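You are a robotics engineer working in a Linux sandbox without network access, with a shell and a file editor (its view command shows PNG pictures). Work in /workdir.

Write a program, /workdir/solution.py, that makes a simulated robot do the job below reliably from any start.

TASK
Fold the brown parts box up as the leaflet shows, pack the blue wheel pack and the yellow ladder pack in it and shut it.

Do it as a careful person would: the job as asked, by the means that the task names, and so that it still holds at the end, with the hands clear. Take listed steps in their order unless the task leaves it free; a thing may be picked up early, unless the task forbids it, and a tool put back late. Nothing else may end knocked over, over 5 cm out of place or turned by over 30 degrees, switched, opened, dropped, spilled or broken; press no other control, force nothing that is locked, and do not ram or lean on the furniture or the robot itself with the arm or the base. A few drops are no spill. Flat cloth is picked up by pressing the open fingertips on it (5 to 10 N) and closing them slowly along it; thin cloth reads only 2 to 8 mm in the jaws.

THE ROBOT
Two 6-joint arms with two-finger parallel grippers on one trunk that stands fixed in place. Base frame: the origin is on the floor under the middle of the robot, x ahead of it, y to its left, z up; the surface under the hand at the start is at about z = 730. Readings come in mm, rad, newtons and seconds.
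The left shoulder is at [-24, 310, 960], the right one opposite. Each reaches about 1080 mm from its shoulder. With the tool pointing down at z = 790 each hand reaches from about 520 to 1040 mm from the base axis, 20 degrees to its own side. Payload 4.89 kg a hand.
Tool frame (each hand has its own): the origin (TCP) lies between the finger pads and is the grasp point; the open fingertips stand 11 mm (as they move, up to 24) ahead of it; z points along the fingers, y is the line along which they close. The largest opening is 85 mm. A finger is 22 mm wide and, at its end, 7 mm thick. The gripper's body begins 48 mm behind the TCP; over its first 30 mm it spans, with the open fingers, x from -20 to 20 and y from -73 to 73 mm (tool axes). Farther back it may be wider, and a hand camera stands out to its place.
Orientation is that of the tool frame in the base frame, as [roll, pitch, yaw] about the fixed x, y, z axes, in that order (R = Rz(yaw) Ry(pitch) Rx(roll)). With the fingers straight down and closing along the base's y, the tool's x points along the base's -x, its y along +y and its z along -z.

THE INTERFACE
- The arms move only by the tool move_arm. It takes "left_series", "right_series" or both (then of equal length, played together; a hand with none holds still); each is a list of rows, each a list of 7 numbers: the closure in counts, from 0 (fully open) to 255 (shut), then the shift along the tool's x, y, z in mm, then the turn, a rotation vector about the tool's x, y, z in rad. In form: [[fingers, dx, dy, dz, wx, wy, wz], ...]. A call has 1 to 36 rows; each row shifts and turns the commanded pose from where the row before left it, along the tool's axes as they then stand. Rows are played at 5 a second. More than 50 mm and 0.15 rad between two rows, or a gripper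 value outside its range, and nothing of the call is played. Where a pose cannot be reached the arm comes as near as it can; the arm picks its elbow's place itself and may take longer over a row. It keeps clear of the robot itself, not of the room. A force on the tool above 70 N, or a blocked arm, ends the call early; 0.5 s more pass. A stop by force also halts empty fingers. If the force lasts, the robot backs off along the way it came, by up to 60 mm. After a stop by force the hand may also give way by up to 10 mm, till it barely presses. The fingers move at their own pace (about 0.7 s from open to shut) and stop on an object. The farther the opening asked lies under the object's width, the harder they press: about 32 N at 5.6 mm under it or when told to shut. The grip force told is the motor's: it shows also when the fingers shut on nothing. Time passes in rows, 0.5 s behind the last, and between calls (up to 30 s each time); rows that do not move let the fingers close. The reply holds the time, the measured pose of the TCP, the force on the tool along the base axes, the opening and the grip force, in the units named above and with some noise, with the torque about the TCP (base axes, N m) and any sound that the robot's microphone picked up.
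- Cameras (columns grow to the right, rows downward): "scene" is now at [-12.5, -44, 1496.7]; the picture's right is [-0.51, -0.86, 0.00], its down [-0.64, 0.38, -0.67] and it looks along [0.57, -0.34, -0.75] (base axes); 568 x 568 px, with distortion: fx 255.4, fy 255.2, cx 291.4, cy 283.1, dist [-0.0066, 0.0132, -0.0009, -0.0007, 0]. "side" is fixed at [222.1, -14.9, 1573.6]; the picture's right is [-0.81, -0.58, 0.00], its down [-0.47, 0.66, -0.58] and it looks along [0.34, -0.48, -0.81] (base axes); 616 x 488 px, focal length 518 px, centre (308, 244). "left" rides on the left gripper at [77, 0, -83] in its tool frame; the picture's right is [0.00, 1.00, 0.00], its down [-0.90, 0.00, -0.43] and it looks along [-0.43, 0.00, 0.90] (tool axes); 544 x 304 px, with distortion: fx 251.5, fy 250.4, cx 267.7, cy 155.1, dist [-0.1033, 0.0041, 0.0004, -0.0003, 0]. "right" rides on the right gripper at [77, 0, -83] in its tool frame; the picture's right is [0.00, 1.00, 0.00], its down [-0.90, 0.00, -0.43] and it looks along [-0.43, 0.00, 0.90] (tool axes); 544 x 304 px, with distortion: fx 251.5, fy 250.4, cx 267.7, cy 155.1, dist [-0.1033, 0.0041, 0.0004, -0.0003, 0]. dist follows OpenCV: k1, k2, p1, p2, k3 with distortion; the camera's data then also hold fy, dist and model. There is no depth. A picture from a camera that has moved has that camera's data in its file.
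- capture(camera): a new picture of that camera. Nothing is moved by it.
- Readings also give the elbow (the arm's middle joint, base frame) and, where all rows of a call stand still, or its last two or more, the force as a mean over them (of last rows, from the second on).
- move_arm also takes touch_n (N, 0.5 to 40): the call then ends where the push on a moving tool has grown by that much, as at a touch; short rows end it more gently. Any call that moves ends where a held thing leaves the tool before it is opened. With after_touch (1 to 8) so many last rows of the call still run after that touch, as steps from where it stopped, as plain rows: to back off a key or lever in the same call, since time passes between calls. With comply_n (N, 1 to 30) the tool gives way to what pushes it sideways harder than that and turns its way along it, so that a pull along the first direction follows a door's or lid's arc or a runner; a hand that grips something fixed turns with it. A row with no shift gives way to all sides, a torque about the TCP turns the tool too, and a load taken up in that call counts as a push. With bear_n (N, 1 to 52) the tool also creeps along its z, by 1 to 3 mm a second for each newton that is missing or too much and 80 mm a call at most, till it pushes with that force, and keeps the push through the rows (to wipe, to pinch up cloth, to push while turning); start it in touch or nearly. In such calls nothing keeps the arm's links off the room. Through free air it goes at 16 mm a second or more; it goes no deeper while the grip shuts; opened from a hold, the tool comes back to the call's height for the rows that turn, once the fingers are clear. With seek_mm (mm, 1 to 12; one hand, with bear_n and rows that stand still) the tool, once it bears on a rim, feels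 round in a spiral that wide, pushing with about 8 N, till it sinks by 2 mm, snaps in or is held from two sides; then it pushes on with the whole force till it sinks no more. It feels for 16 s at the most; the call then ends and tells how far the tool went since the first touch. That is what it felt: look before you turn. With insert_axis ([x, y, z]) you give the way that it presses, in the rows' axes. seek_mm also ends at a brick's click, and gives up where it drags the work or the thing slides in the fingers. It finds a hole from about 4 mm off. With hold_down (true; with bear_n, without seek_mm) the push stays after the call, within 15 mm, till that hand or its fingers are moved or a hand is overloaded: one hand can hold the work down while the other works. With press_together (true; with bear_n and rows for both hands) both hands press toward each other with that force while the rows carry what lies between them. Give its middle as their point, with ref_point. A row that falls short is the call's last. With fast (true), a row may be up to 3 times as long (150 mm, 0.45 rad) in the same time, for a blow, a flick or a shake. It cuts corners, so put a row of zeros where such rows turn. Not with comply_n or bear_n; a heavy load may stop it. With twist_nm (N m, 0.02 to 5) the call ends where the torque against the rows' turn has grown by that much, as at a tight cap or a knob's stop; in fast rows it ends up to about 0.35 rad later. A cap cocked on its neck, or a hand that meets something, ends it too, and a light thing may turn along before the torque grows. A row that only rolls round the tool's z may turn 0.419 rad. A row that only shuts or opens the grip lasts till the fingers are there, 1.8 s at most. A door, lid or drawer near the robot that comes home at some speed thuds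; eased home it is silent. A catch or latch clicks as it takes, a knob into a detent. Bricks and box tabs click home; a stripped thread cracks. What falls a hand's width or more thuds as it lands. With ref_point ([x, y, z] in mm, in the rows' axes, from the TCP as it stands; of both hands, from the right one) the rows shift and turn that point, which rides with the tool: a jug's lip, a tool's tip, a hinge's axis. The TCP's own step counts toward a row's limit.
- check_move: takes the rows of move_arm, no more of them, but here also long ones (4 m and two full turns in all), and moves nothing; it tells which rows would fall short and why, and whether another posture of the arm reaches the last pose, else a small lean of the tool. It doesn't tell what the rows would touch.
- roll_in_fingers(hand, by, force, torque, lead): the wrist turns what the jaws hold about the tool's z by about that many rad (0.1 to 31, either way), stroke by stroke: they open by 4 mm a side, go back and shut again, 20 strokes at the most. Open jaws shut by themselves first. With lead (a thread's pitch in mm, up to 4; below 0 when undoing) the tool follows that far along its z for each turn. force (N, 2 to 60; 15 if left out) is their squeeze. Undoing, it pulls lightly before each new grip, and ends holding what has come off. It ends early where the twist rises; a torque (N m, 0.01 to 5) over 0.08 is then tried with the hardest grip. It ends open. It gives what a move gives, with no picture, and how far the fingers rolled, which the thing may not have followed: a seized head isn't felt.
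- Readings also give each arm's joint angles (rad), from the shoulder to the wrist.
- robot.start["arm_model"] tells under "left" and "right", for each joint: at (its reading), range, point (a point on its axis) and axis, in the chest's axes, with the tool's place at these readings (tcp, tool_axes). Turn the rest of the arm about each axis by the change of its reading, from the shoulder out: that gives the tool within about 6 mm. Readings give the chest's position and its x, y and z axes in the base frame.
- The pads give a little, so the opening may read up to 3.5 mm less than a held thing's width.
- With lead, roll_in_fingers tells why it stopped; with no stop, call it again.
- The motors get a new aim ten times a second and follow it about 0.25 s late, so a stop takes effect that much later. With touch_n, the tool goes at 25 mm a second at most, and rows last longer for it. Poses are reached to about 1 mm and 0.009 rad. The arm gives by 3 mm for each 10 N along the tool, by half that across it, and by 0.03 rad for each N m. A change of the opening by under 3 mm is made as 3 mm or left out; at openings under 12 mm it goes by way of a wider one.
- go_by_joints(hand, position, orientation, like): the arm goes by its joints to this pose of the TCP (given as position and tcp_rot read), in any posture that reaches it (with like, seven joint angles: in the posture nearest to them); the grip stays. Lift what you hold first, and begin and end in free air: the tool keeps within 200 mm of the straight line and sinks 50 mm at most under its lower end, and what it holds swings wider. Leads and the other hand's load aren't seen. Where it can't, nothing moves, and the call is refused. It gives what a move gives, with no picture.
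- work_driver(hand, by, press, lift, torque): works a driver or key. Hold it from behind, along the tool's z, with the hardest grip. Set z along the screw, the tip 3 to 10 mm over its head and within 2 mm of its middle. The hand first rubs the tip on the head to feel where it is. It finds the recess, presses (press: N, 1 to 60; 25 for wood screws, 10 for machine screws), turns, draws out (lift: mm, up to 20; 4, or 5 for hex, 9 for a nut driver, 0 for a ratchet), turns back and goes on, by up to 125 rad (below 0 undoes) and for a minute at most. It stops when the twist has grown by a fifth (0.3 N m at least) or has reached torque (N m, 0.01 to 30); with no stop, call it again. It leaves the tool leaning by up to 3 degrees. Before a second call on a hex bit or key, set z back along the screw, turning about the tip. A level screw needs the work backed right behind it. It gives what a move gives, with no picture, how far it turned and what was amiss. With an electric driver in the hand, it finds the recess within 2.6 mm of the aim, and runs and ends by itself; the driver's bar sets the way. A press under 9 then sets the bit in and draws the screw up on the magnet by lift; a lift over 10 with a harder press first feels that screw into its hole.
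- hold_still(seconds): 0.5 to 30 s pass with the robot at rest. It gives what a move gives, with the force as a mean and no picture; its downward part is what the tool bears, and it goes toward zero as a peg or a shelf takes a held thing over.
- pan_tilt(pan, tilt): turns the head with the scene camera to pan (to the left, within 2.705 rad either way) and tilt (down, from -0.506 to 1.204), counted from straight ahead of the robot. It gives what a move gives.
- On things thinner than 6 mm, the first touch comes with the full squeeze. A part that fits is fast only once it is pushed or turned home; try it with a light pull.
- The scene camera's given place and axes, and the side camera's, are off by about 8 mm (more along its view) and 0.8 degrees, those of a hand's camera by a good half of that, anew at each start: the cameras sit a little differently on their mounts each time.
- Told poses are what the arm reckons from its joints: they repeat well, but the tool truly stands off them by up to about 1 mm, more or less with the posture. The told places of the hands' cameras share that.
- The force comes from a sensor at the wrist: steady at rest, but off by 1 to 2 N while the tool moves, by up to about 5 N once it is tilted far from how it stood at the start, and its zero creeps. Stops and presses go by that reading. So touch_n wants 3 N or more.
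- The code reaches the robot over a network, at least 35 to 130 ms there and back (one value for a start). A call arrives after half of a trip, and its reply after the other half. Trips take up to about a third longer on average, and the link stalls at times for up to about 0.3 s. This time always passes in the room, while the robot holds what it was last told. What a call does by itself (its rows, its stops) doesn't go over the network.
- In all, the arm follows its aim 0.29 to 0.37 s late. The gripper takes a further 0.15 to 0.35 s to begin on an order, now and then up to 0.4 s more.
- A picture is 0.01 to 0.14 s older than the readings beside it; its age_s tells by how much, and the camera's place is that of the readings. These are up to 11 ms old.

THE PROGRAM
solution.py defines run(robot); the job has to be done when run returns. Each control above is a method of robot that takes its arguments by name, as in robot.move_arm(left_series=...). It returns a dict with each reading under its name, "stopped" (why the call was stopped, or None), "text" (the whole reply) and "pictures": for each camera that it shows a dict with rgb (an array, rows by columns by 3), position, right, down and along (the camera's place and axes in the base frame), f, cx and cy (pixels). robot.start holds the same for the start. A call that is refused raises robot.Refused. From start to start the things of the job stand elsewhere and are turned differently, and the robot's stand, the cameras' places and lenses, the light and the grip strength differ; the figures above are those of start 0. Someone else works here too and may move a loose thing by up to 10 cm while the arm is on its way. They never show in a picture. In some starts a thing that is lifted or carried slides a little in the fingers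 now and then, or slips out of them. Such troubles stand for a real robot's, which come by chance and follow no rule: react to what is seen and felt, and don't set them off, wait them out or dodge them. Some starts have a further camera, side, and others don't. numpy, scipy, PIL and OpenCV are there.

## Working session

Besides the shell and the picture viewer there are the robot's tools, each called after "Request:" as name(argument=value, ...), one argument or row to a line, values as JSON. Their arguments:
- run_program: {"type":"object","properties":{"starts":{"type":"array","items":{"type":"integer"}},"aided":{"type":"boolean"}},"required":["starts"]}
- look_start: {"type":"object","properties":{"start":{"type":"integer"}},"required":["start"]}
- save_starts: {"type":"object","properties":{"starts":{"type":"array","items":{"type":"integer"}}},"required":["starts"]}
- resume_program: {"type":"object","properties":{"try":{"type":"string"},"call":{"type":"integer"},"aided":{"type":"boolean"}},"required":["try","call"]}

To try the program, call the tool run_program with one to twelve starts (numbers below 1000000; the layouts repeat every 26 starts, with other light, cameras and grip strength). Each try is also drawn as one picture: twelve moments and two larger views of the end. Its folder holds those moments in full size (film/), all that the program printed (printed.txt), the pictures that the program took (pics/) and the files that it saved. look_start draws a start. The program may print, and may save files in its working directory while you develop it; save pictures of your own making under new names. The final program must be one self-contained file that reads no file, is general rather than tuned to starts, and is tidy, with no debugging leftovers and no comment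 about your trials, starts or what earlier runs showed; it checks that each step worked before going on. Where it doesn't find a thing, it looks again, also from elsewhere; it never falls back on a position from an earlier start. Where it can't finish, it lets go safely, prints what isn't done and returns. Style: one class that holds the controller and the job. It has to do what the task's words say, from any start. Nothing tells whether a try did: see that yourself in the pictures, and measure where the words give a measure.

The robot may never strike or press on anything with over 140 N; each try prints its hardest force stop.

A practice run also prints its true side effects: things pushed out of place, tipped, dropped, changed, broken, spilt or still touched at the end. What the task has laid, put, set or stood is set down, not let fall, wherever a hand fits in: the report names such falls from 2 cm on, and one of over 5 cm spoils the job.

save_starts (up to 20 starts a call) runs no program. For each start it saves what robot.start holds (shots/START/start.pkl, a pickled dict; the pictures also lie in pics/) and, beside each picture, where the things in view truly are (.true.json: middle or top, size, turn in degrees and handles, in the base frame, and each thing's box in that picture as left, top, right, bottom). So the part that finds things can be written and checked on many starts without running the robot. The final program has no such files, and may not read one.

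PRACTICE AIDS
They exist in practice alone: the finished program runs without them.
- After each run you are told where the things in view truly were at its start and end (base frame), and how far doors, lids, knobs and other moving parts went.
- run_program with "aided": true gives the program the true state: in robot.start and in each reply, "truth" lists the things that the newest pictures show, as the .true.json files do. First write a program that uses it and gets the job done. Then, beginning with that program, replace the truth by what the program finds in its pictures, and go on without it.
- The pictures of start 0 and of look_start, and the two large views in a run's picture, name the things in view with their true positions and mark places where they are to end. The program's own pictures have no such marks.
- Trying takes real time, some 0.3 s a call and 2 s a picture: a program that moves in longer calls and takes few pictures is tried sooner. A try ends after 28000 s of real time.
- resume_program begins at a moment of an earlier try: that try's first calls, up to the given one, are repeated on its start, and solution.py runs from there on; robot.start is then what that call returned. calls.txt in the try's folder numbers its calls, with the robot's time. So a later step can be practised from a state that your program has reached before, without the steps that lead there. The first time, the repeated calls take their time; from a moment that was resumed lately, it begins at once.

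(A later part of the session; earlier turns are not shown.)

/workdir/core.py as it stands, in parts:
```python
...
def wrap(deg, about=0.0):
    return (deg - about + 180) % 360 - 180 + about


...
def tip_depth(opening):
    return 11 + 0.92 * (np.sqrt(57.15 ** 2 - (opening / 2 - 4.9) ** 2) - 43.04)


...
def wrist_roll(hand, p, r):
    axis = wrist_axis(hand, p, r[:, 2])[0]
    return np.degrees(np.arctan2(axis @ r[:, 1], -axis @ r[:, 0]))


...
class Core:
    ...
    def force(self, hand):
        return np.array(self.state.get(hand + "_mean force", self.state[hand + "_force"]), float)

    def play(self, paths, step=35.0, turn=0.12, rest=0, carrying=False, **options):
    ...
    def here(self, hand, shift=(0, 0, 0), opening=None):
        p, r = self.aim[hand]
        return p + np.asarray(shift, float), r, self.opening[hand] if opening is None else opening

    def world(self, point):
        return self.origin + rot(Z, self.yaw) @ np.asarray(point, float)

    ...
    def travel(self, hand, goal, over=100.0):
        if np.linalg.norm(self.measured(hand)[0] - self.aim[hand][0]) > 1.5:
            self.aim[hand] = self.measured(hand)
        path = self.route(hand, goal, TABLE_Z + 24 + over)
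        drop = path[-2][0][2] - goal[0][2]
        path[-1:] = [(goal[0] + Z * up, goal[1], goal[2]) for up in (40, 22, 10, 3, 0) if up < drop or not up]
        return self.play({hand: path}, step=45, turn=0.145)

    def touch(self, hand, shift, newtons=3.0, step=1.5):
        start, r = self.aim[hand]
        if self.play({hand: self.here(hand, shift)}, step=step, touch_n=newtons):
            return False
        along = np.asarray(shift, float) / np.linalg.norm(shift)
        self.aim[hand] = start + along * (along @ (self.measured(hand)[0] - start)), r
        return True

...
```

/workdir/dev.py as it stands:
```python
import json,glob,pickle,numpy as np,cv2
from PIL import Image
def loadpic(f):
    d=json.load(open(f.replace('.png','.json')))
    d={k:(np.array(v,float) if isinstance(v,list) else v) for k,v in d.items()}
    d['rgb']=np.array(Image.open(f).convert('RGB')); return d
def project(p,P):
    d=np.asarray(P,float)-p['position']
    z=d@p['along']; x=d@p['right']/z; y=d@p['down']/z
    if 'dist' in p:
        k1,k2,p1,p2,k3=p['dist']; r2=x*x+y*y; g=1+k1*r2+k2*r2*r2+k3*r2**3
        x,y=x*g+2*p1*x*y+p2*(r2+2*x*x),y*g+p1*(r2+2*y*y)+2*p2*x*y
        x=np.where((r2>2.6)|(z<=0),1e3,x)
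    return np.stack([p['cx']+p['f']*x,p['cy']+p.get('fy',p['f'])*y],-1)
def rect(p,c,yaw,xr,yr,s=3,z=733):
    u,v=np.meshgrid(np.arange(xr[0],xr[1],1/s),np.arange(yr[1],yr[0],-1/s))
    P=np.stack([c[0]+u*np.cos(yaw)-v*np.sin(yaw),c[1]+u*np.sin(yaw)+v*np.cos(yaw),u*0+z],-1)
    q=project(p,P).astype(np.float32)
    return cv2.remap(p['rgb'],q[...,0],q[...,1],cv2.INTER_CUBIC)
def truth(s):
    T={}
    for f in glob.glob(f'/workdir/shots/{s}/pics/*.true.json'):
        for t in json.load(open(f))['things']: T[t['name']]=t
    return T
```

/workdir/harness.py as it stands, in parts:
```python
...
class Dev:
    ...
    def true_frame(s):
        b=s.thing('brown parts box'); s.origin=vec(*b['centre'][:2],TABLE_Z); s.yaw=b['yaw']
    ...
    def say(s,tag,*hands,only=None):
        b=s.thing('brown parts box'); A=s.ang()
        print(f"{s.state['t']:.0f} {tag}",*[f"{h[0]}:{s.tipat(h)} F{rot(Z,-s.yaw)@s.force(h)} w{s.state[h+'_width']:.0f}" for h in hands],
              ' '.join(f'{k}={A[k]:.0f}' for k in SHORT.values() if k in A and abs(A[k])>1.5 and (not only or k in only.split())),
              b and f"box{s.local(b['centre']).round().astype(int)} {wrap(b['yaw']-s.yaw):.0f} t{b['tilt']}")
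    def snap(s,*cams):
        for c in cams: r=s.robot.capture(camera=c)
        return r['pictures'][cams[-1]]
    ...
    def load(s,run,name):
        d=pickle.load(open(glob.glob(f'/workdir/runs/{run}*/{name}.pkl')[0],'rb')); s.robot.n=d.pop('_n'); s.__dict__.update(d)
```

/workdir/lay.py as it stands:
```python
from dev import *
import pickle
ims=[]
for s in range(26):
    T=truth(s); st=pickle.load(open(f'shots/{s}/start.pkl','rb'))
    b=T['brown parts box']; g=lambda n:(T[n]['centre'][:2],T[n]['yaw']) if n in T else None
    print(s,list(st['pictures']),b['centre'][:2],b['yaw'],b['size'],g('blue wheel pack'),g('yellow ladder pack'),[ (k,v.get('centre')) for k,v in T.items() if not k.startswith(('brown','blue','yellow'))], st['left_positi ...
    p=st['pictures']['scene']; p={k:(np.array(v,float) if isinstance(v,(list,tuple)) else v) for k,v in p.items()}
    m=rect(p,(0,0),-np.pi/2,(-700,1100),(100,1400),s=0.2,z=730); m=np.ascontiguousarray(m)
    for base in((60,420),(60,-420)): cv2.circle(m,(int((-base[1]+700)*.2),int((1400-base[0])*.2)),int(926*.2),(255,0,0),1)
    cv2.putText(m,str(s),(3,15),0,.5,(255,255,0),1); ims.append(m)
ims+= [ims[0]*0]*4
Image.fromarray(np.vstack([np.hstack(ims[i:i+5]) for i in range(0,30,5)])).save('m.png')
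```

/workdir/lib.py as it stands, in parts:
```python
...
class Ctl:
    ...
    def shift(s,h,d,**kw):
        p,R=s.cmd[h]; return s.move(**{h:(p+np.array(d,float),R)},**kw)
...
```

View /workdir/m.png

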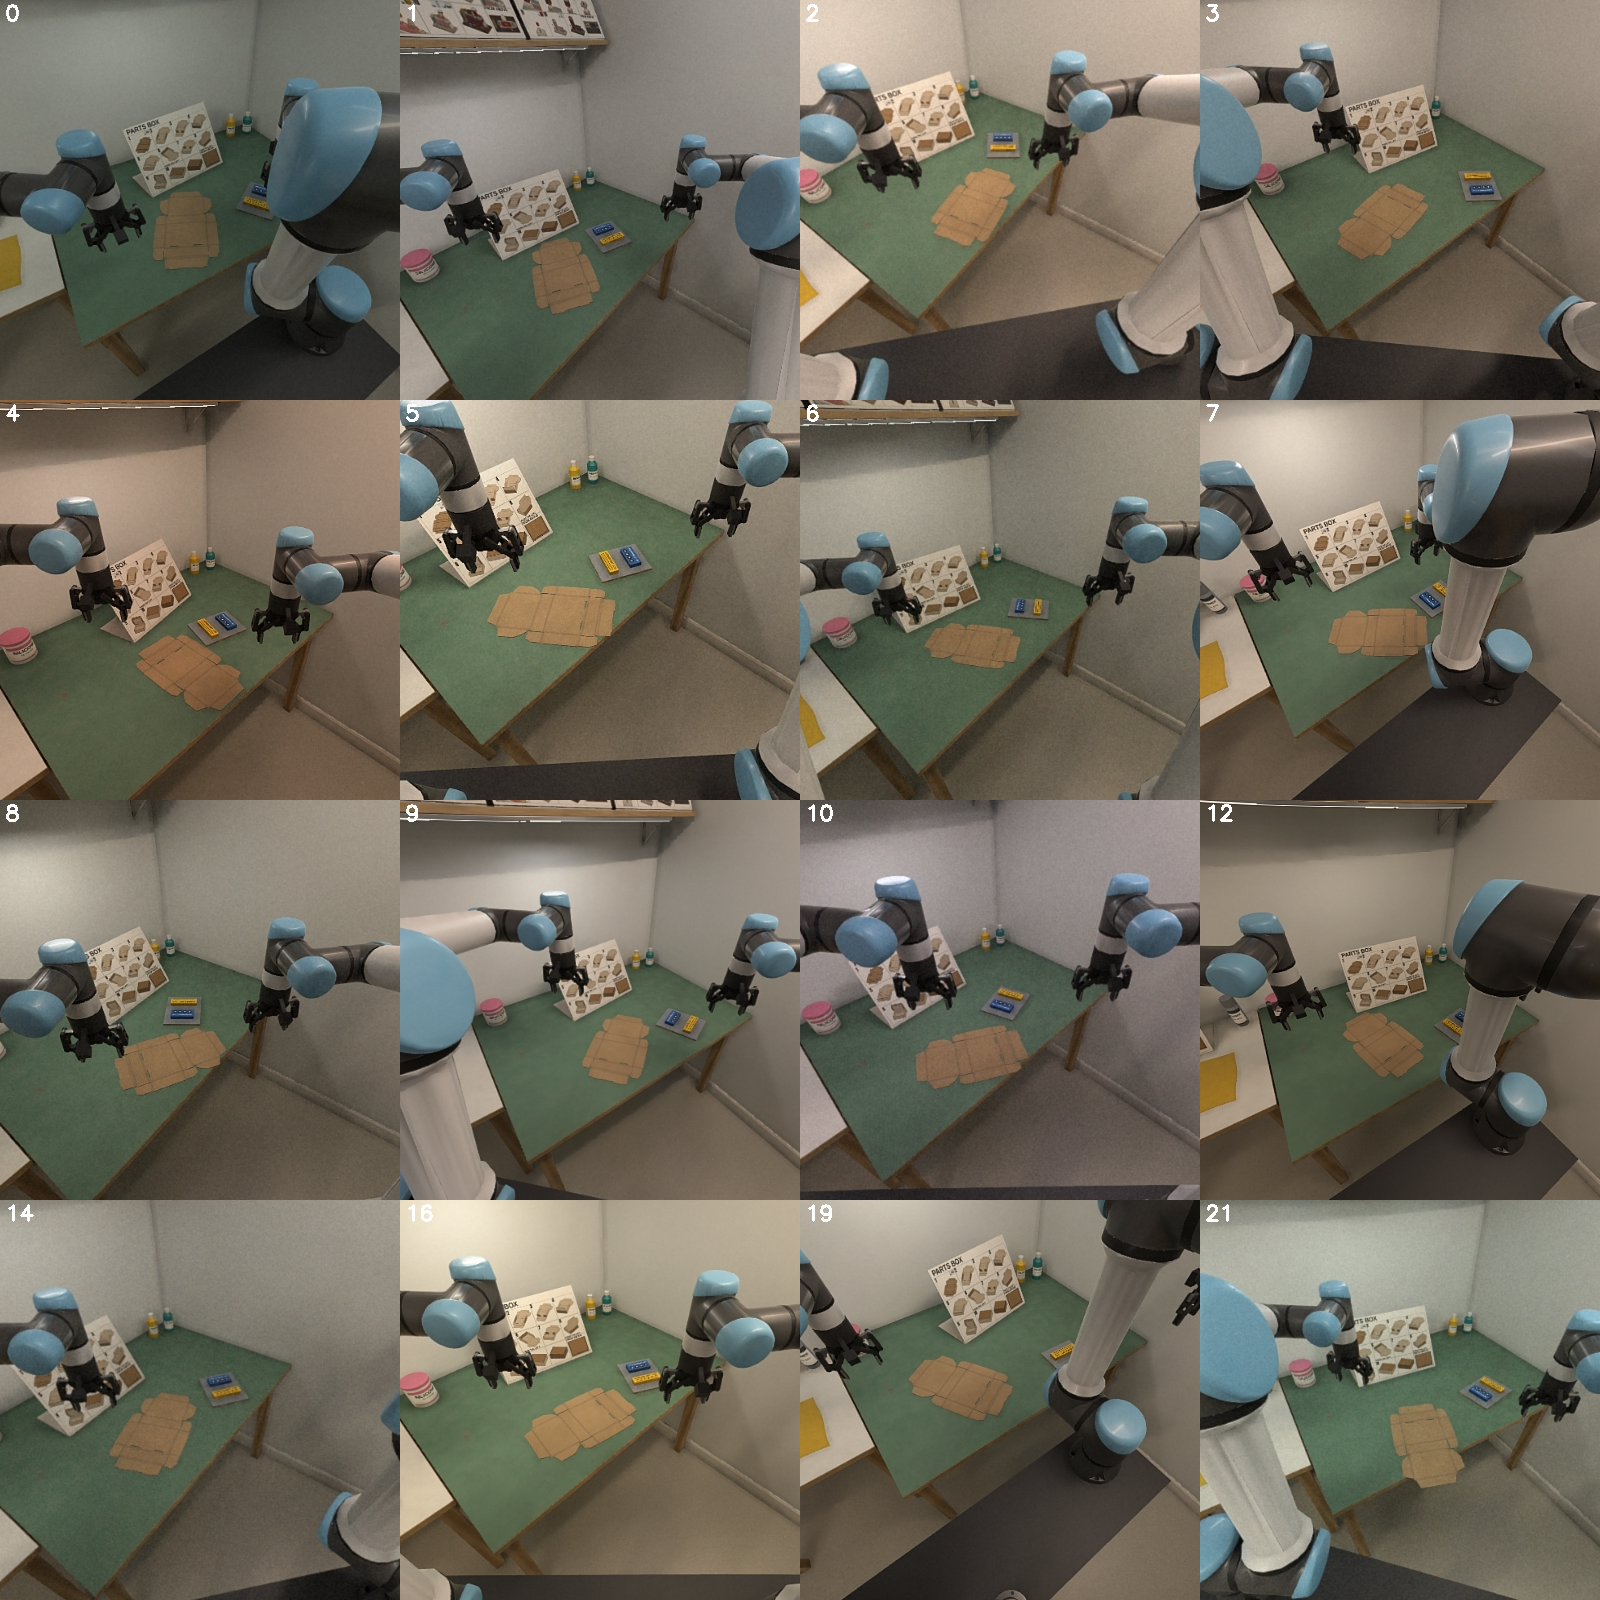

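```bash
cd /workdir && cat > t.py <<'E'
from dev import *
for s in range(26):
    T=truth(s); st=pickle.load(open(f'shots/{s}/start.pkl','rb'))
    g=lambda n:'%4.0f %4.0f %4.0f'%(*T[n]['centre'][:2],T[n]['yaw']) if n in T else '      -       '
    oth=[(k[:8],[int(a) for a in v['centre'][:2]]) for k,v in T.items() if not k.startswith(('brown','blue','yellow l','spares')) and 'leaflet' not in k]
    lf=[k for k in T if 'leaflet' in k]
    print('%2d'%s,'S' if 'side' in st['pictures'] else '-','box',g('brown parts box'),'| b',g('blue wheel pack'),'| y',g('yellow ladder pack'),'| lf',g(lf[0]) if lf else '', '| L %4.0f %4.0f R %4.0f %4.0f'%(*st['left_position'][:2],*st['right_position'][:2]))
print(oth)
E
python3 t.py; ls runs/032*/pics | head; cat solution.py
```

```text
 0 S box  587 -295 -117 | b  612 -705 -146 | y  562 -630 -146 | lf  | L  470  -61 R  430 -572
 1 S box  692  115  -75 | b  982  -67  -65 | y  900 -105  -65 | lf  | L  608  328 R  722 -340
 2 S box  623   39 -123 | b 1068 -159  -98 | y  979 -146  -98 | lf  | L  517  216 R  554 -238
 3 S box  693  149   61 | b  836 -240   98 | y  926 -227   98 | lf  | L  701  306 R  391 -617
 4 S box  804  103  137 | b 1034  -78 -149 | y  988   -1 -149 | lf  | L  651  267 R  626 -191
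 5 S box  639  112   -9 | b  900 -121 -161 | y  871  -35 -161 | lf  | L  513  226 R  698 -328
 6 S box  805   44  -16 | b 1056 -148  -13 | y 1036 -236  -13 | lf 1112  285  -54 | L  701  303 R  628 -360
 7 S box  479 -319  -38 | b  497 -554    0 | y  498 -644    0 | lf  | L  556  -69 R  521 -548
 8 S box  722   68 -164 | b  965  -39   80 | y 1054  -54   80 | lf  | L  528  186 R  557 -264
 9 S box  703  110  -96 | b  961 -131  -23 | y  927 -214  -23 | lf  | L  659  277 R  699 -257
10 S box  631   99   16 | b  884   35   64 | y  965   -4   64 | lf  | L  520  208 R  557 -240
11 S box  760  154  105 | b  983 -137    0 | y  984 -227    0 | lf  | L  653  201 R  670 -358
12 S box  576 -307  -78 | b  517 -711 -170 | y  502 -623 -170 | lf  | L  560  -35 R  315 -787
13 S box  746   67  -62 | b 1026  -87    8 | y 1038 -176    8 | lf  | L  535  280 R  540 -286
14 S box  718   73 -114 | b  993 -233  -82 | y  904 -245  -82 | lf  | L  624  193 R  378 -636
15 S box  668   24   21 | b  946 -229  155 | y  984 -147  155 | lf  | L  630  214 R  630 -333
16 S box  724   64   36 | b 1008 -125  -71 | y  923 -154  -71 | lf  | L  575  262 R  525 -197
17 S box  726   82  -28 | b 1030  -55  -11 | y 1013 -144  -11 | lf  | L  576  184 R  601 -291
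18 S box  638  221   27 | b  839 -114  144 | y  892  -41  144 | lf  | L  695  394 R  551 -103
19 S box  570 -287  -60 | b  403 -707   86 | y  493 -713   86 | lf  | L  622   -4 R  208 -917
20 S box  480 -260  -62 | b  621 -649 -108 | y  536 -620 -108 | lf  | L  560   -3 R  483 -564
21 S box  677  141  115 | b  958  -70   56 | y 1032 -120   56 | lf  | L  625  382 R  610 -222
22 S box  778   45    7 | b 1011 -258 -156 | y  974 -176 -156 | lf  | L  538  156 R  623 -370
23 S box  710  114   -5 | b  973   59   -6 | y  964  -31   -6 | lf  | L  630  353 R  513 -225
24 S box  666  169   21 | b  879  -40  157 | y  914   43  157 | lf  | L  616  312 R  587 -216
25 S box  642   89   97 | b  960  -26  -11 | y  943 -114  -11 | lf  | L  623  356 R  636 -268
[]
235_scene.json
235_scene.png
236_side.json
236_side.png
237_scene.json
237_scene.png
255_side.json
255_side.png
258_side.json
258_side.png
import sys; sys.path.insert(0,'/workdir')
from steps import *
def run(robot):
    j=J(robot); j.load('029','righted'); j.snap('side','scene')
    j.shut('left'); j.finish('left'); j.both(); j.say('end'); robot.hold_still(seconds=20); j.both(); j.say('later')
```

```bash
cd /workdir && python3 lay.py > /dev/null
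```

```text
(no output)
```

View /workdir/m.png

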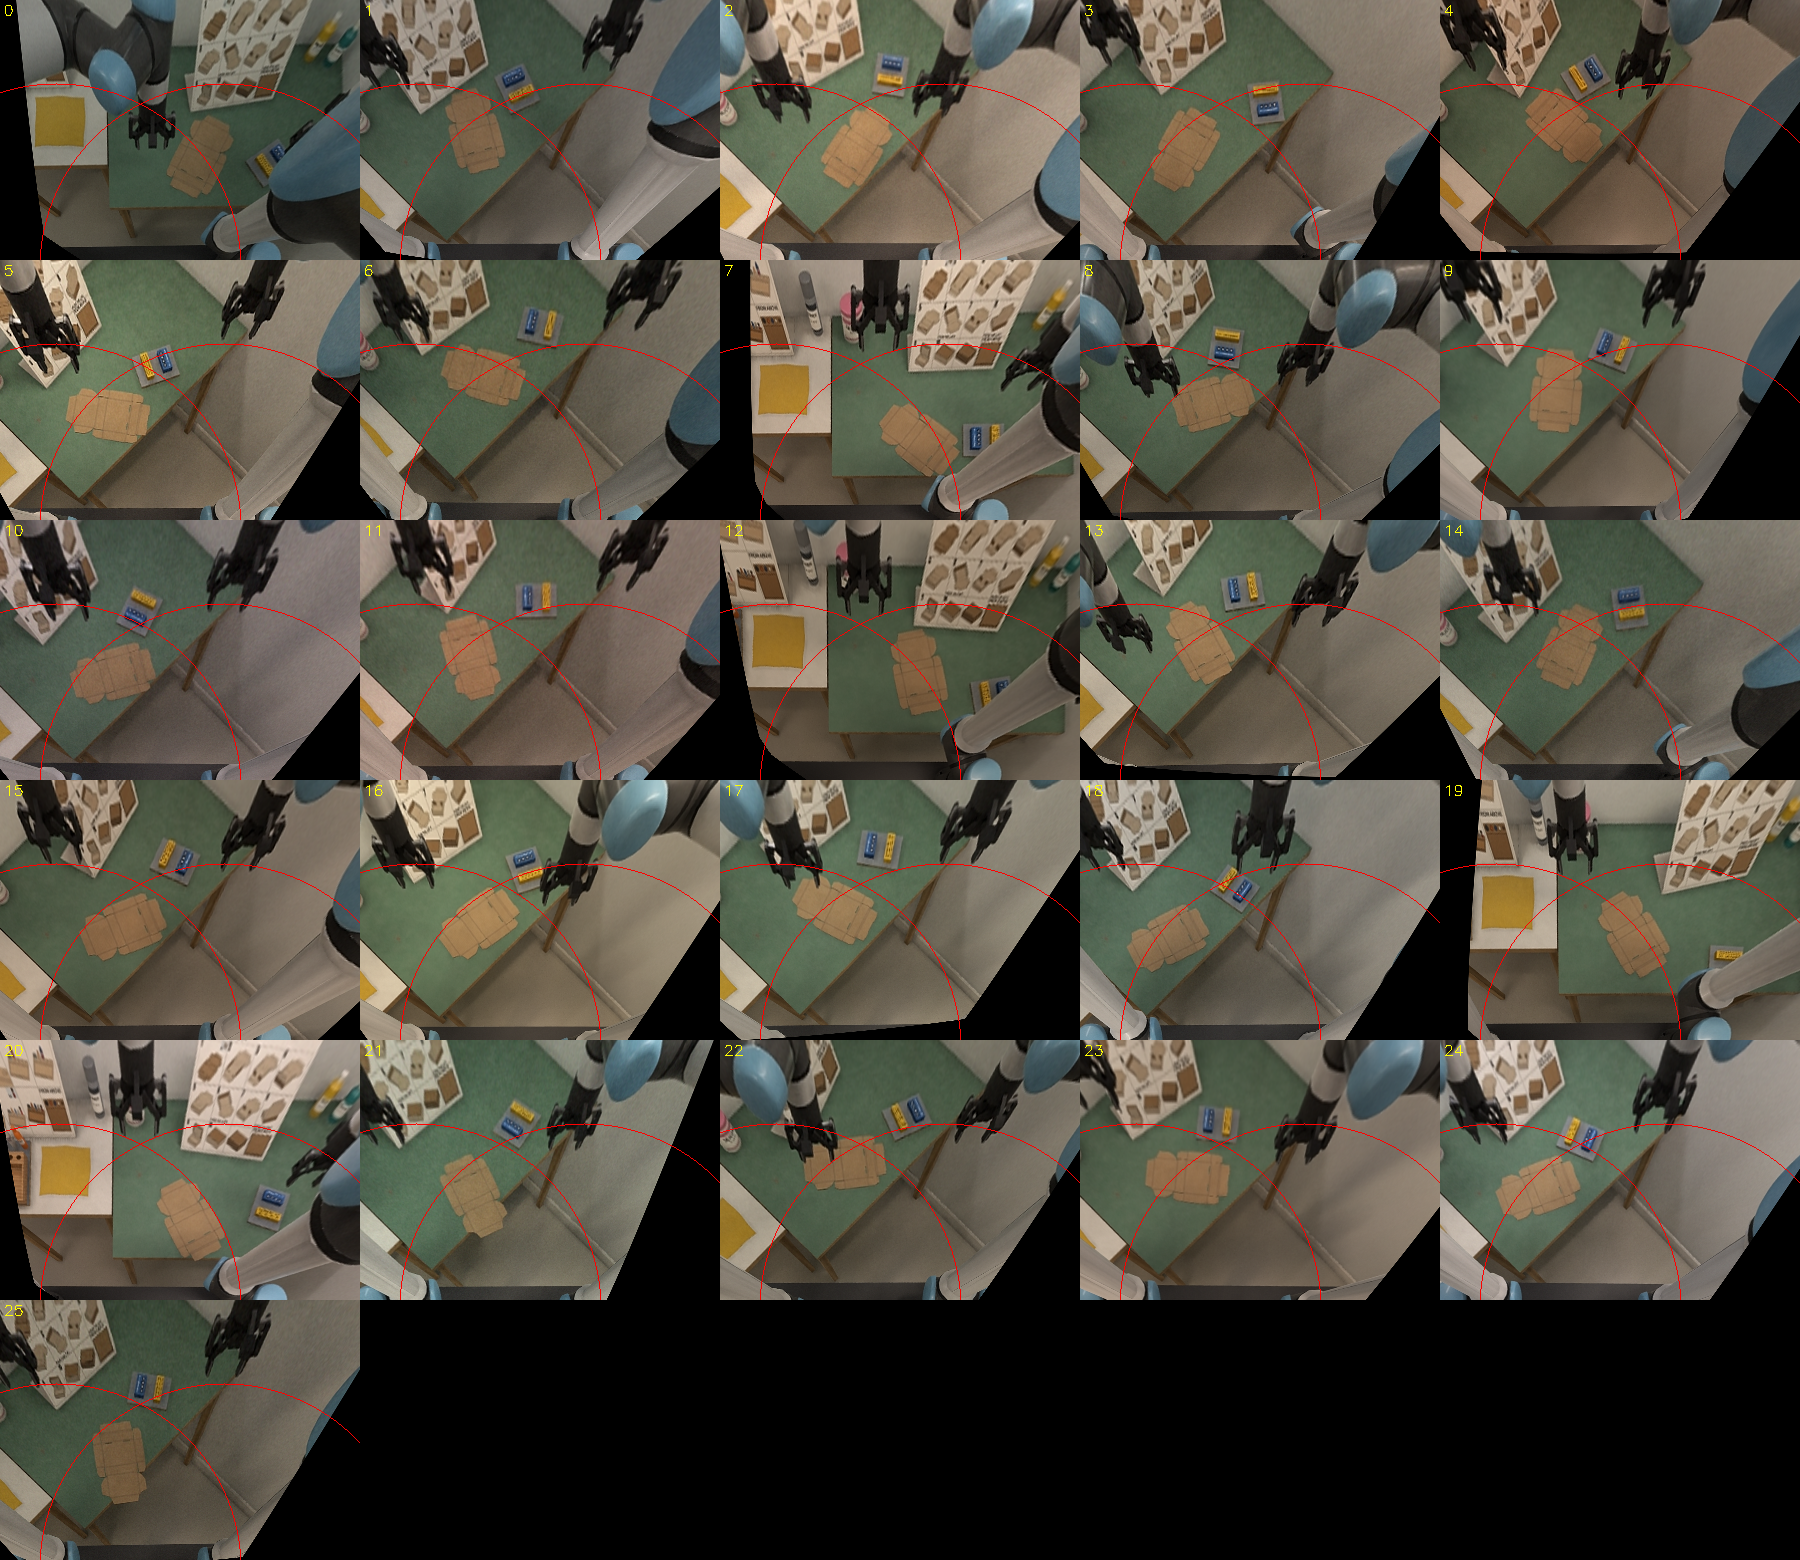

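```bash
cd /workdir && cat > solution.py <<'E'
import sys; sys.path.insert(0,'/workdir')
from steps import *
class K(J):
    def drag(s,hand,spot,goal,turn,deep):
        c=vec(0,45,0); c0=s.world(c); c1=vec(*goal,TABLE_Z); y0=s.yaw
        n=int(max(abs(turn)/6,np.linalg.norm(c1-c0)/15))+1
        def P(t,cam,z):
            R=rot(Z,y0+turn*t); p=c0+t*(c1-c0)+R@(vec(*spot,3+z)-c); r=R@rot(Z,cam+180)@DOWN
            return p-r[:,2]*11,r,85
        cam=min((0,180),key=lambda c:max(abs(wrist_roll(hand,*P(t,c,0)[:2])) for t in np.linspace(0,1,20)))
        s.travel(hand,P(0,cam,8)); s.touch(hand,-12*Z)
        s.play({hand:P(0,cam,-deep)},step=2,rest=2); s.say('press',hand)
        s.play({hand:[P(t,cam,-deep) for t in np.arange(1,n+1)/n]},rest=2)
        s.yaw=y0+turn; s.origin=c1-rot(Z,s.yaw)@c
        s.play({hand:s.here(hand,(deep+10)*Z)},step=3); s.snap('scene','side'); s.say('slid',hand); s.true_frame()
def run(robot):
    j=K(robot); j.true_frame()
    j.drag('left',(0,0),(620,230),0,5)
    j.drag('left',(103,0),(620,230),-90,5)
    j.drag('left',(-103,0),(620,230),-80,3)
    j.drag('left',(-103,0),(660,160),0,5)
    j.drag('left',(-103,0),(660,160),10,8)
E
```

```text
(no output)
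```

Request:
run_program(
  starts=[25],
  aided=true,
)

```text
start 25: the program ran to its end; ended at 66 s after 35 calls; force stops 0; side effects: none; picture: runs/033_start25/film.png
truly, at the start (base frame, mm): brown parts box middle [642.0, 89.0, 731.0], turned 97.0 degrees; blue wheel pack middle [960.0, -26.0, 747.0], turned -11.0 degrees; brown parts box inside top [640.0, 89.0, 733.0], turned 97.0 degrees; yellow ladder pack middle [943.0, -114.0, 747.0], turned -11.0 degrees; brown parts box right side middle [629.0, 191.0, 731.0], turned to -0.0 degrees (shut 90.0, open 0.0); brown parts box right front ear middle [714.0, 201.0, 731.0], turned to -0.0 degrees (shut 90.0, open 0.0); brown parts box right back ear middle [547.0, 181.0, 731.0], turned to 0.0 degrees (shut 90.0, open 0.0); brown parts box right lid wing middle [468.0, 161.0, 731.0], turned to 0.0 degrees (shut 90.0, open 0.0); brown parts box left back ear middle [573.0, -23.0, 731.0], turned to 0.0 degrees (shut 90.0, open 0.0); brown parts box left side middle [655.0, -14.0, 731.0], turned to 0.0 degrees (shut 90.0, open 0.0); brown parts box front wall middle [725.0, 99.0, 731.0], turned to -0.0 degrees (shut 90.0, open 0.0); brown parts box wall top middle [749.0, 102.0, 731.0], turned to -0.0 degrees (shut 90.0, open 0.0); brown parts box back wall middle [559.0, 79.0, 731.0], turned to -0.0 degrees (shut 90.0, open 0.0); brown parts box inner wall middle [774.0, 105.0, 731.0], turned to -0.0 degrees (shut 90.0, open 0.0); brown parts box left front ear middle [739.0, -3.0, 731.0], turned to -0.0 degrees (shut 90.0, open 0.0); brown parts box left lid wing middle [490.0, -23.0, 731.0], turned to 0.0 degrees (shut 90.0, open 0.0)
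truly, at the end (base frame, mm): brown parts box middle [683.0, 132.0, 732.0], turned 40.0 degrees; blue wheel pack middle [960.0, -26.0, 747.0], turned -11.0 degrees; brown parts box inside top [682.0, 133.0, 733.0], turned 40.0 degrees; yellow ladder pack middle [943.0, -114.0, 747.0], turned -11.0 degrees; brown parts box left side middle [604.0, 66.0, 732.0], turned to 0.0 degrees (shut 90.0, open 0.0); brown parts box left front ear middle [659.0, 0.0, 732.0], turned to 0.9 degrees (shut 90.0, open 0.0); brown parts box left back ear middle [551.0, 129.0, 732.0], turned to 0.3 degrees (shut 90.0, open 0.0); brown parts box front wall middle [737.0, 68.0, 732.0], turned to 0.3 degrees (shut 90.0, open 0.0); brown parts box back wall middle [630.0, 196.0, 732.0], turned to 0.0 degrees (shut 90.0, open 0.0); brown parts box wall top middle [753.0, 49.0, 732.0], turned to 0.1 degrees (shut 90.0, open 0.0); brown parts box inner wall middle [768.0, 30.0, 732.0], turned to 0.0 degrees (shut 90.0, open 0.0); brown parts box left lid wing middle [507.0, 198.0, 732.0], turned to 0.2 degrees (shut 90.0, open 0.0); brown parts box lid middle [580.0, 256.0, 732.0], turned to -0.0 degrees (shut 90.0, open 0.0); brown parts box right side middle [762.0, 198.0, 732.0], turned to 0.0 degrees (shut 90.0, open 0.0); brown parts box right front ear middle [817.0, 132.0, 732.0], turned to 0.3 degrees (shut 90.0, open 0.0); brown parts box right back ear middle [709.0, 261.0, 732.0], turned to 0.3 degrees (shut 90.0, open 0.0)
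truly, parts that move: brown parts box right side turns from 90 (shut) to 0 (open) degrees: -0 at the start, -0 to 0.3 on the way, 0 at the end; brown parts box right front ear turns from 90 (shut) to 0 (open) degrees: -0 at the start, -0 to 0.3 on the way, 0.3 at the end; brown parts box right back ear turns from 90 (shut) to 0 (open) degrees: 0 at the start, 0 to 0.3 on the way, 0.3 at the end; brown parts box right lid wing turns from 90 (shut) to 0 (open) degrees: 0 at the start, 0 to 0.1 on the way, 0.1 at the end; brown parts box left back ear turns from 90 (shut) to 0 (open) degrees: 0 at the start, 0 to 0.4 on the way, 0.3 at the end; brown parts box left side turns from 90 (shut) to 0 (open) degrees: 0 at the start, 0 to 0.5 on the way, 0 at the end; brown parts box front wall turns from 90 (shut) to 0 (open) degrees: -0 at the start, -0 to 0.3 on the way, 0.3 at the end; brown parts box wall top turns from 90 (shut) to 0 (open) degrees: -0 at the start, -0 to 0.1 on the way, 0.1 at the end
8 press l:[-0.3 -0.   2.4] F[1.8 2.5 9.7] w86  box[0 0 1] 0 t0
13 slid l:[ 0.6  0.6 12.8] F[ 0.2 -0.2 -0.7] w85  box[-33  10   2] 1 t0
24 press l:[103.6   0.9   2.3] F[ 0.6  1.8 10.2] w86  box[0 0 1] 0 t0
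30 slid l:[102.2   0.1  13.3] F[ 0.1  0.2 -0.3] w85  box[ 49 -26   2] 55 t0
38 press l:[-103.2    1.3    2.2] F[0.2 1.  5.1] w85  box[0 0 1] 0 t0
44 slid l:[-103.8    0.2   12.9] F[ 0.  -0.1  0. ] w85  box[29 -4  2] 45 t0
52 press l:[-103.3    0.7    2.4] F[-1.6  2.2 10.5] w86  box[0 0 1] 0 t0
56 slid l:[-103.2    1.    12.7] F[ 0.5  0.2 -0.4] w85  box[-2 31  2] 3 t0
62 press l:[-103.     0.8    2.1] F[-2.1  3.9 17.3] w86  box[0 0 1] 0 t0
66 slid l:[-103.4    0.8   13. ] F[ 0.5 -0.2 -0.1] w85  box[-1  9  2] -1 t0
```

```bash
cd /workdir && cat > solution.py <<'E'
import sys; sys.path.insert(0,'/workdir')
from steps import *
class K(J):
    def drag(s,hand,shift,turn,deep,step,dturn=.1,opening=85,spot=(0,0),lean=0):
        c0=s.world((*spot,0)); y0=s.yaw; shift=vec(*shift,0)
        n=int(max(np.radians(abs(turn))/dturn,np.linalg.norm(shift)/step))+1
        def P(t,cam,z):
            R=rot(Z,y0+turn*t); p=c0+t*shift+Z*(3+z); r=rot(Y,-lean)@R@rot(Z,cam+180)@DOWN
            return p-r[:,2]*tip_depth(opening),r,opening
        cam=min(range(0,360,30),key=lambda c:max(abs(wrist_roll(hand,*P(t,c,0)[:2])) for t in np.linspace(0,1,20)))
        s.travel(hand,P(0,cam,8),over=20); s.touch(hand,-12*Z)
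        s.play({hand:P(0,cam,-deep)},step=2,rest=2); F=s.force(hand)[2]
        s.play({hand:[P(t,cam,-deep) for t in np.arange(1,n+1)/n]},step=50,turn=.41,rest=2); F2=s.force(hand)
        s.play({hand:s.here(hand,(deep+10)*Z)},step=3); s.snap('side'); s.true_frame()
        print(f'{shift[:2]} {turn} deep{deep} step{step} dt{dturn} o{opening} l{lean} F{F:.0f} {F2} -> {(s.world((*spot,0))-c0)[:2]} {wrap(s.yaw-y0):.0f}')
def run(robot):
    j=K(robot); j.true_frame(); h='left'
    j.drag(h,(0,80),0,5,40); j.drag(h,(0,60),0,5,3)
    j.drag(h,(0,-80),0,14,15); j.drag(h,(0,80),0,2,15)
    j.drag(h,(0,-80),0,5,15,opening=0); j.drag(h,(0,80),0,14,15,opening=0)
    j.drag(h,(-60,0),0,5,15,opening=0,lean=30); j.drag(h,(60,0),0,5,15,opening=0,lean=30)
    j.drag(h,(0,0),120,5,15,.1); j.drag(h,(0,0),-120,5,15,.4); j.drag(h,(0,0),60,5,15,.02); j.drag(h,(0,0),-120,14,15,.1); j.drag(h,(0,0),120,2,15,.1)
E
```

```text
(no output)
```

Request:
run_program(
  starts=[25],
  aided=true,
)

```text
start 25: the program ran to its end; ended at 156 s after 79 calls; force stops 0; side effects: none; picture: runs/034_start25/film.png
truly, at the start (base frame, mm): brown parts box middle [642.0, 89.0, 731.0], turned 97.0 degrees; blue wheel pack middle [960.0, -26.0, 747.0], turned -11.0 degrees; brown parts box inside top [640.0, 89.0, 733.0], turned 97.0 degrees; yellow ladder pack middle [943.0, -114.0, 747.0], turned -11.0 degrees; brown parts box right side middle [629.0, 191.0, 731.0], turned to -0.0 degrees (shut 90.0, open 0.0); brown parts box right front ear middle [714.0, 201.0, 731.0], turned to -0.0 degrees (shut 90.0, open 0.0); brown parts box right back ear middle [547.0, 181.0, 731.0], turned to 0.0 degrees (shut 90.0, open 0.0); brown parts box right lid wing middle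 [468.0, 161.0, 731.0], turned to 0.0 degrees (shut 90.0, open 0.0); brown parts box left back ear middle [573.0, -23.0, 731.0], turned to 0.0 degrees (shut 90.0, open 0.0); brown parts box left side middle [655.0, -14.0, 731.0], turned to 0.0 degrees (shut 90.0, open 0.0); brown parts box front wall middle [725.0, 99.0, 731.0], turned to -0.0 degrees (shut 90.0, open 0.0); brown parts box wall top middle [749.0, 102.0, 731.0], turned to -0.0 degrees (shut 90.0, open 0.0); brown parts box back wall middle [559.0, 79.0, 731.0], turned to -0.0 degrees (shut 90.0, open 0.0); brown parts box inner wall middle [774.0, 105.0, 731.0], turned to -0.0 degrees (shut 90.0, open 0.0); brown parts box left front ear middle [739.0, -3.0, 731.0], turned to -0.0 degrees (shut 90.0, open 0.0); brown parts box left lid wing middle [490.0, -23.0, 731.0], turned to 0.0 degrees (shut 90.0, open 0.0)
truly, at the end (base frame, mm): brown parts box middle [645.0, 172.0, 731.0], turned 101.0 degrees; blue wheel pack middle [960.0, -26.0, 747.0], turned -11.0 degrees; brown parts box inside top [643.0, 172.0, 733.0], turned 101.0 degrees; yellow ladder pack middle [943.0, -114.0, 747.0], turned -11.0 degrees; brown parts box back wall middle [563.0, 156.0, 732.0], turned to 0.0 degrees (shut 90.0, open 0.0); brown parts box front wall middle [727.0, 187.0, 732.0], turned to 0.2 degrees (shut 90.0, open 0.0); brown parts box right side middle [626.0, 273.0, 732.0], turned to 0.5 degrees (shut 90.0, open 0.0); brown parts box left side middle [664.0, 70.0, 732.0], turned to 0.8 degrees (shut 90.0, open 0.0); brown parts box wall top middle [751.0, 192.0, 732.0], turned to 0.0 degrees (shut 90.0, open 0.0); brown parts box right back ear middle [545.0, 257.0, 732.0], turned to 0.7 degrees (shut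 90.0, open 0.0); brown parts box right front ear middle [709.0, 289.0, 732.0], turned to 0.3 degrees (shut 90.0, open 0.0); brown parts box inner wall middle [775.0, 197.0, 732.0], turned to -0.0 degrees (shut 90.0, open 0.0); brown parts box left back ear middle [583.0, 55.0, 732.0], turned to 0.9 degrees (shut 90.0, open 0.0); brown parts box left front ear middle [748.0, 87.0, 732.0], turned to 0.3 degrees (shut 90.0, open 0.0); brown parts box lid middle [487.0, 141.0, 732.0], turned to -0.0 degrees (shut 90.0, open 0.0); brown parts box right lid wing middle [467.0, 232.0, 732.0], turned to 0.3 degrees (shut 90.0, open 0.0)
truly, parts that move: brown parts box right side turns from 90 (shut) to 0 (open) degrees: -0 at the start, -0 to 0.7 on the way, 0.5 at the end; brown parts box right front ear turns from 90 (shut) to 0 (open) degrees: -0 at the start, -0 to 0.5 on the way, 0.3 at the end; brown parts box right back ear turns from 90 (shut) to 0 (open) degrees: 0 at the start, 0 to 0.9 on the way, 0.7 at the end; brown parts box right lid wing turns from 90 (shut) to 0 (open) degrees: 0 at the start, 0 to 0.3 on the way, 0.3 at the end; brown parts box left back ear turns from 90 (shut) to 0 (open) degrees: 0 at the start, 0 to 1 on the way, 0.9 at the end; brown parts box left side turns from 90 (shut) to 0 (open) degrees: 0 at the start, 0 to 0.8 on the way, 0.8 at the end; brown parts box front wall turns from 90 (shut) to 0 (open) degrees: -0 at the start, -0 to 0.4 on the way, 0.2 at the end; brown parts box wall top turns from 90 (shut) to 0 (open) degrees: -0 at the start, -0 to -0 on the way, 0 at the end
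[ 0. 80.] 0 deep5 step40 dt0.1 o85 l0 F9 [ 0.4 -3.9  8.8] -> [-2. 58.] 2
[ 0. 60.] 0 deep5 step3 dt0.1 o85 l0 F10 [ 0.8 -3.9  8.9] -> [-4. 47.] 2
[  0. -80.] 0 deep14 step15 dt0.1 o85 l0 F31 [-0.8 10.8 25.5] -> [  6. -57.] -1
[ 0. 80.] 0 deep2 step15 dt0.1 o85 l0 F3 [-0.1 -1.7  4.9] -> [-1. 36.] 2
[  0. -80.] 0 deep5 step15 dt0.1 o0 l0 F12 [-0.2  4.8 11.1] -> [  5. -59.] -3
[ 0. 80.] 0 deep14 step15 dt0.1 o0 l0 F30 [  0.5 -10.9  27.7] -> [ 2. 56.] 1
[-60.   0.] 0 deep5 step15 dt0.1 o0 l30 F22 [ 8.4  1.1 21.5] -> [-46.   0.] 1
[60.  0.] 0 deep5 step15 dt0.1 o0 l30 F23 [-8.8  0.6 21.4] -> [58. -1.] -1
[0. 0.] 120 deep5 step15 dt0.1 o85 l0 F9 [1.1 2.5 8.7] -> [-6. -1.] 3
[0. 0.] -120 deep5 step15 dt0.4 o85 l0 F10 [ 0.3 -0.4  8.2] -> [-9.  6.] -3
[0. 0.] 60 deep5 step15 dt0.02 o85 l0 F10 [0.4 0.5 8.6] -> [-1.  0.] 0
[0. 0.] -120 deep14 step15 dt0.1 o85 l0 F28 [ 1.6 -0.9 13. ] -> [1. 0.] 0
[0. 0.] 120 deep2 step15 dt0.1 o85 l0 F5 [0.3 0.3 5.8] -> [ 0. -2.] 1
```

```bash
cd /workdir
cat > t.py <<'E'
from dev import *
np.set_printoptions(precision=2,suppress=True,linewidth=200)
def R(y): y=np.radians(y); return np.array([[np.cos(y),-np.sin(y),0],[np.sin(y),np.cos(y),0],[0,0,1]])
def samp(p,P):
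    q=project(p,P); h,w=p['rgb'].shape[:2]; ok=(q[:,0]>2)&(q[:,0]<w-3)&(q[:,1]>2)&(q[:,1]<h-3)
    if ok.sum()<len(P)*.5: return None
    q=q[ok].round().astype(int); v=cv2.GaussianBlur(p['rgb'].astype(np.float32),(0,0),.8)[q[:,1],q[:,0]]+4
    f=np.c_[np.log(v[:,0]/v[:,1]),np.log(v[:,1]/v[:,2]),np.log(v[:,1])]
    return np.median(f,0) if np.median(v[:,1])>35 else None
rng=np.random.default_rng(0); S={}
for s in range(26):
    T=truth(s); b=T['brown parts box']
    for cam in('scene','left','right'):
        p=loadpic(f'shots/{s}/pics/000_{cam}.png'); W=lambda t,P:np.array([*t['centre'][:2],0])+P@R(t['yaw']).T
        a=rng.uniform(0,6.28,200); ring=np.c_[np.cos(a)*180,45+np.sin(a)*260,a*0+730]
        h=cv2.GaussianBlur(p['rgb'].astype(np.float32),(0,0),1.5)+4; A=np.log(h[...,0]/h[...,1]); B=np.log(h[...,1]/h[...,2])
        g=(B-A>.25)&(A<-.08)&(B>0)&(h[...,1]>35); t=np.array([np.median(A[g]),np.median(B[g]),np.median(np.log(h[...,1][g]))])
        S.setdefault((cam[0]=='s','table'),[]).append(t)
        U=lambda x,y,z:np.c_[rng.uniform(-x,x,100),rng.uniform(-y,y,100),np.full(100,z)]
        for n,k,P in(('card','brown parts box',U(70,60,733)),('blue','blue wheel pack',U(35,12,756)),('yellow','yellow ladder pack',U(40,7,756)),('board','spares project board',U(60,10,739))):
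            if k in T and (cam!='scene' or 1):
                v=samp(p,W(T[k],P))
                if v is not None: S.setdefault((cam[0]=='s',n),[]).append(v-t)
for k,v in S.items():
    v=np.array(v); print(k,len(v),*[np.percentile(v[:,i],[0,10,50,90,100]) for i in range(3)])
E
python3 t.py
python3 -c "
import cv2,numpy as np
ims=[]
for n,c in ((0,'left'),(2,'left'),(4,'left'),(7,'right'),(10,'left'),(16,'right'),(19,'right'),(21,'left'),(8,'right'),(12,'right'),(23,'right'),(25,'left')):
    im=cv2.imread(f'/workdir/shots/{n}/pics/000_{c}.png'); cv2.putText(im,f'{n}{c}',(5,20),0,.7,(255,255,255),2); ims.append(im)
cv2.imwrite('/workdir/m.png',np.vstack([np.hstack(ims[i:i+3]) for i in range(0,12,3)]))"
```

```text
(True, 'table') 26 [-0.24 -0.2  -0.16 -0.13 -0.09] [0.15 0.19 0.24 0.27 0.29] [4.39 4.46 4.6  4.74 4.8 ]
(True, 'card') 26 [0.39 0.39 0.41 0.42 0.42] [0.1  0.11 0.11 0.12 0.13] [0.06 0.1  0.16 0.18 0.19]
(True, 'blue') 26 [-0.19 -0.08 -0.03  0.18  0.44] [-0.55 -0.5  -0.46 -0.21  0.84] [-0.33 -0.26 -0.17  0.08  0.18]
(True, 'yellow') 26 [-0.01  0.27  0.41  0.44  0.45] [0.   0.02 0.73 0.87 0.96] [-0.06  0.02  0.17  0.26  0.32]
(True, 'board') 8 [-0.02  0.05  0.19  0.25  0.32] [-0.33 -0.3  -0.18 -0.05  0.17] [-0.23 -0.17  0.02  0.16  0.19]
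(False, 'table') 52 [-0.39 -0.2  -0.17 -0.13 -0.08] [0.1  0.18 0.24 0.27 0.31] [4.45 4.56 4.75 4.95 5.1 ]
(False, 'card') 48 [0.29 0.38 0.4  0.41 0.42] [0.05 0.11 0.11 0.12 0.13] [-0.72  0.06  0.12  0.16  0.23]
(False, 'blue') 27 [-0.23 -0.13 -0.01  0.21  0.24] [-0.59 -0.54 -0.46 -0.18 -0.12] [-1.32 -0.56 -0.24 -0.11 -0.04]
(False, 'yellow') 31 [0.22 0.25 0.42 0.44 0.44] [-0.12 -0.07  0.84  1.    1.09] [-1.44 -0.94  0.25  0.29  0.32]
(False, 'board') 10 [0.17 0.17 0.18 0.19 0.21] [-0.21 -0.21 -0.19 -0.13 -0.09] [-1.04 -0.14  0.02  0.07  0.07]
```

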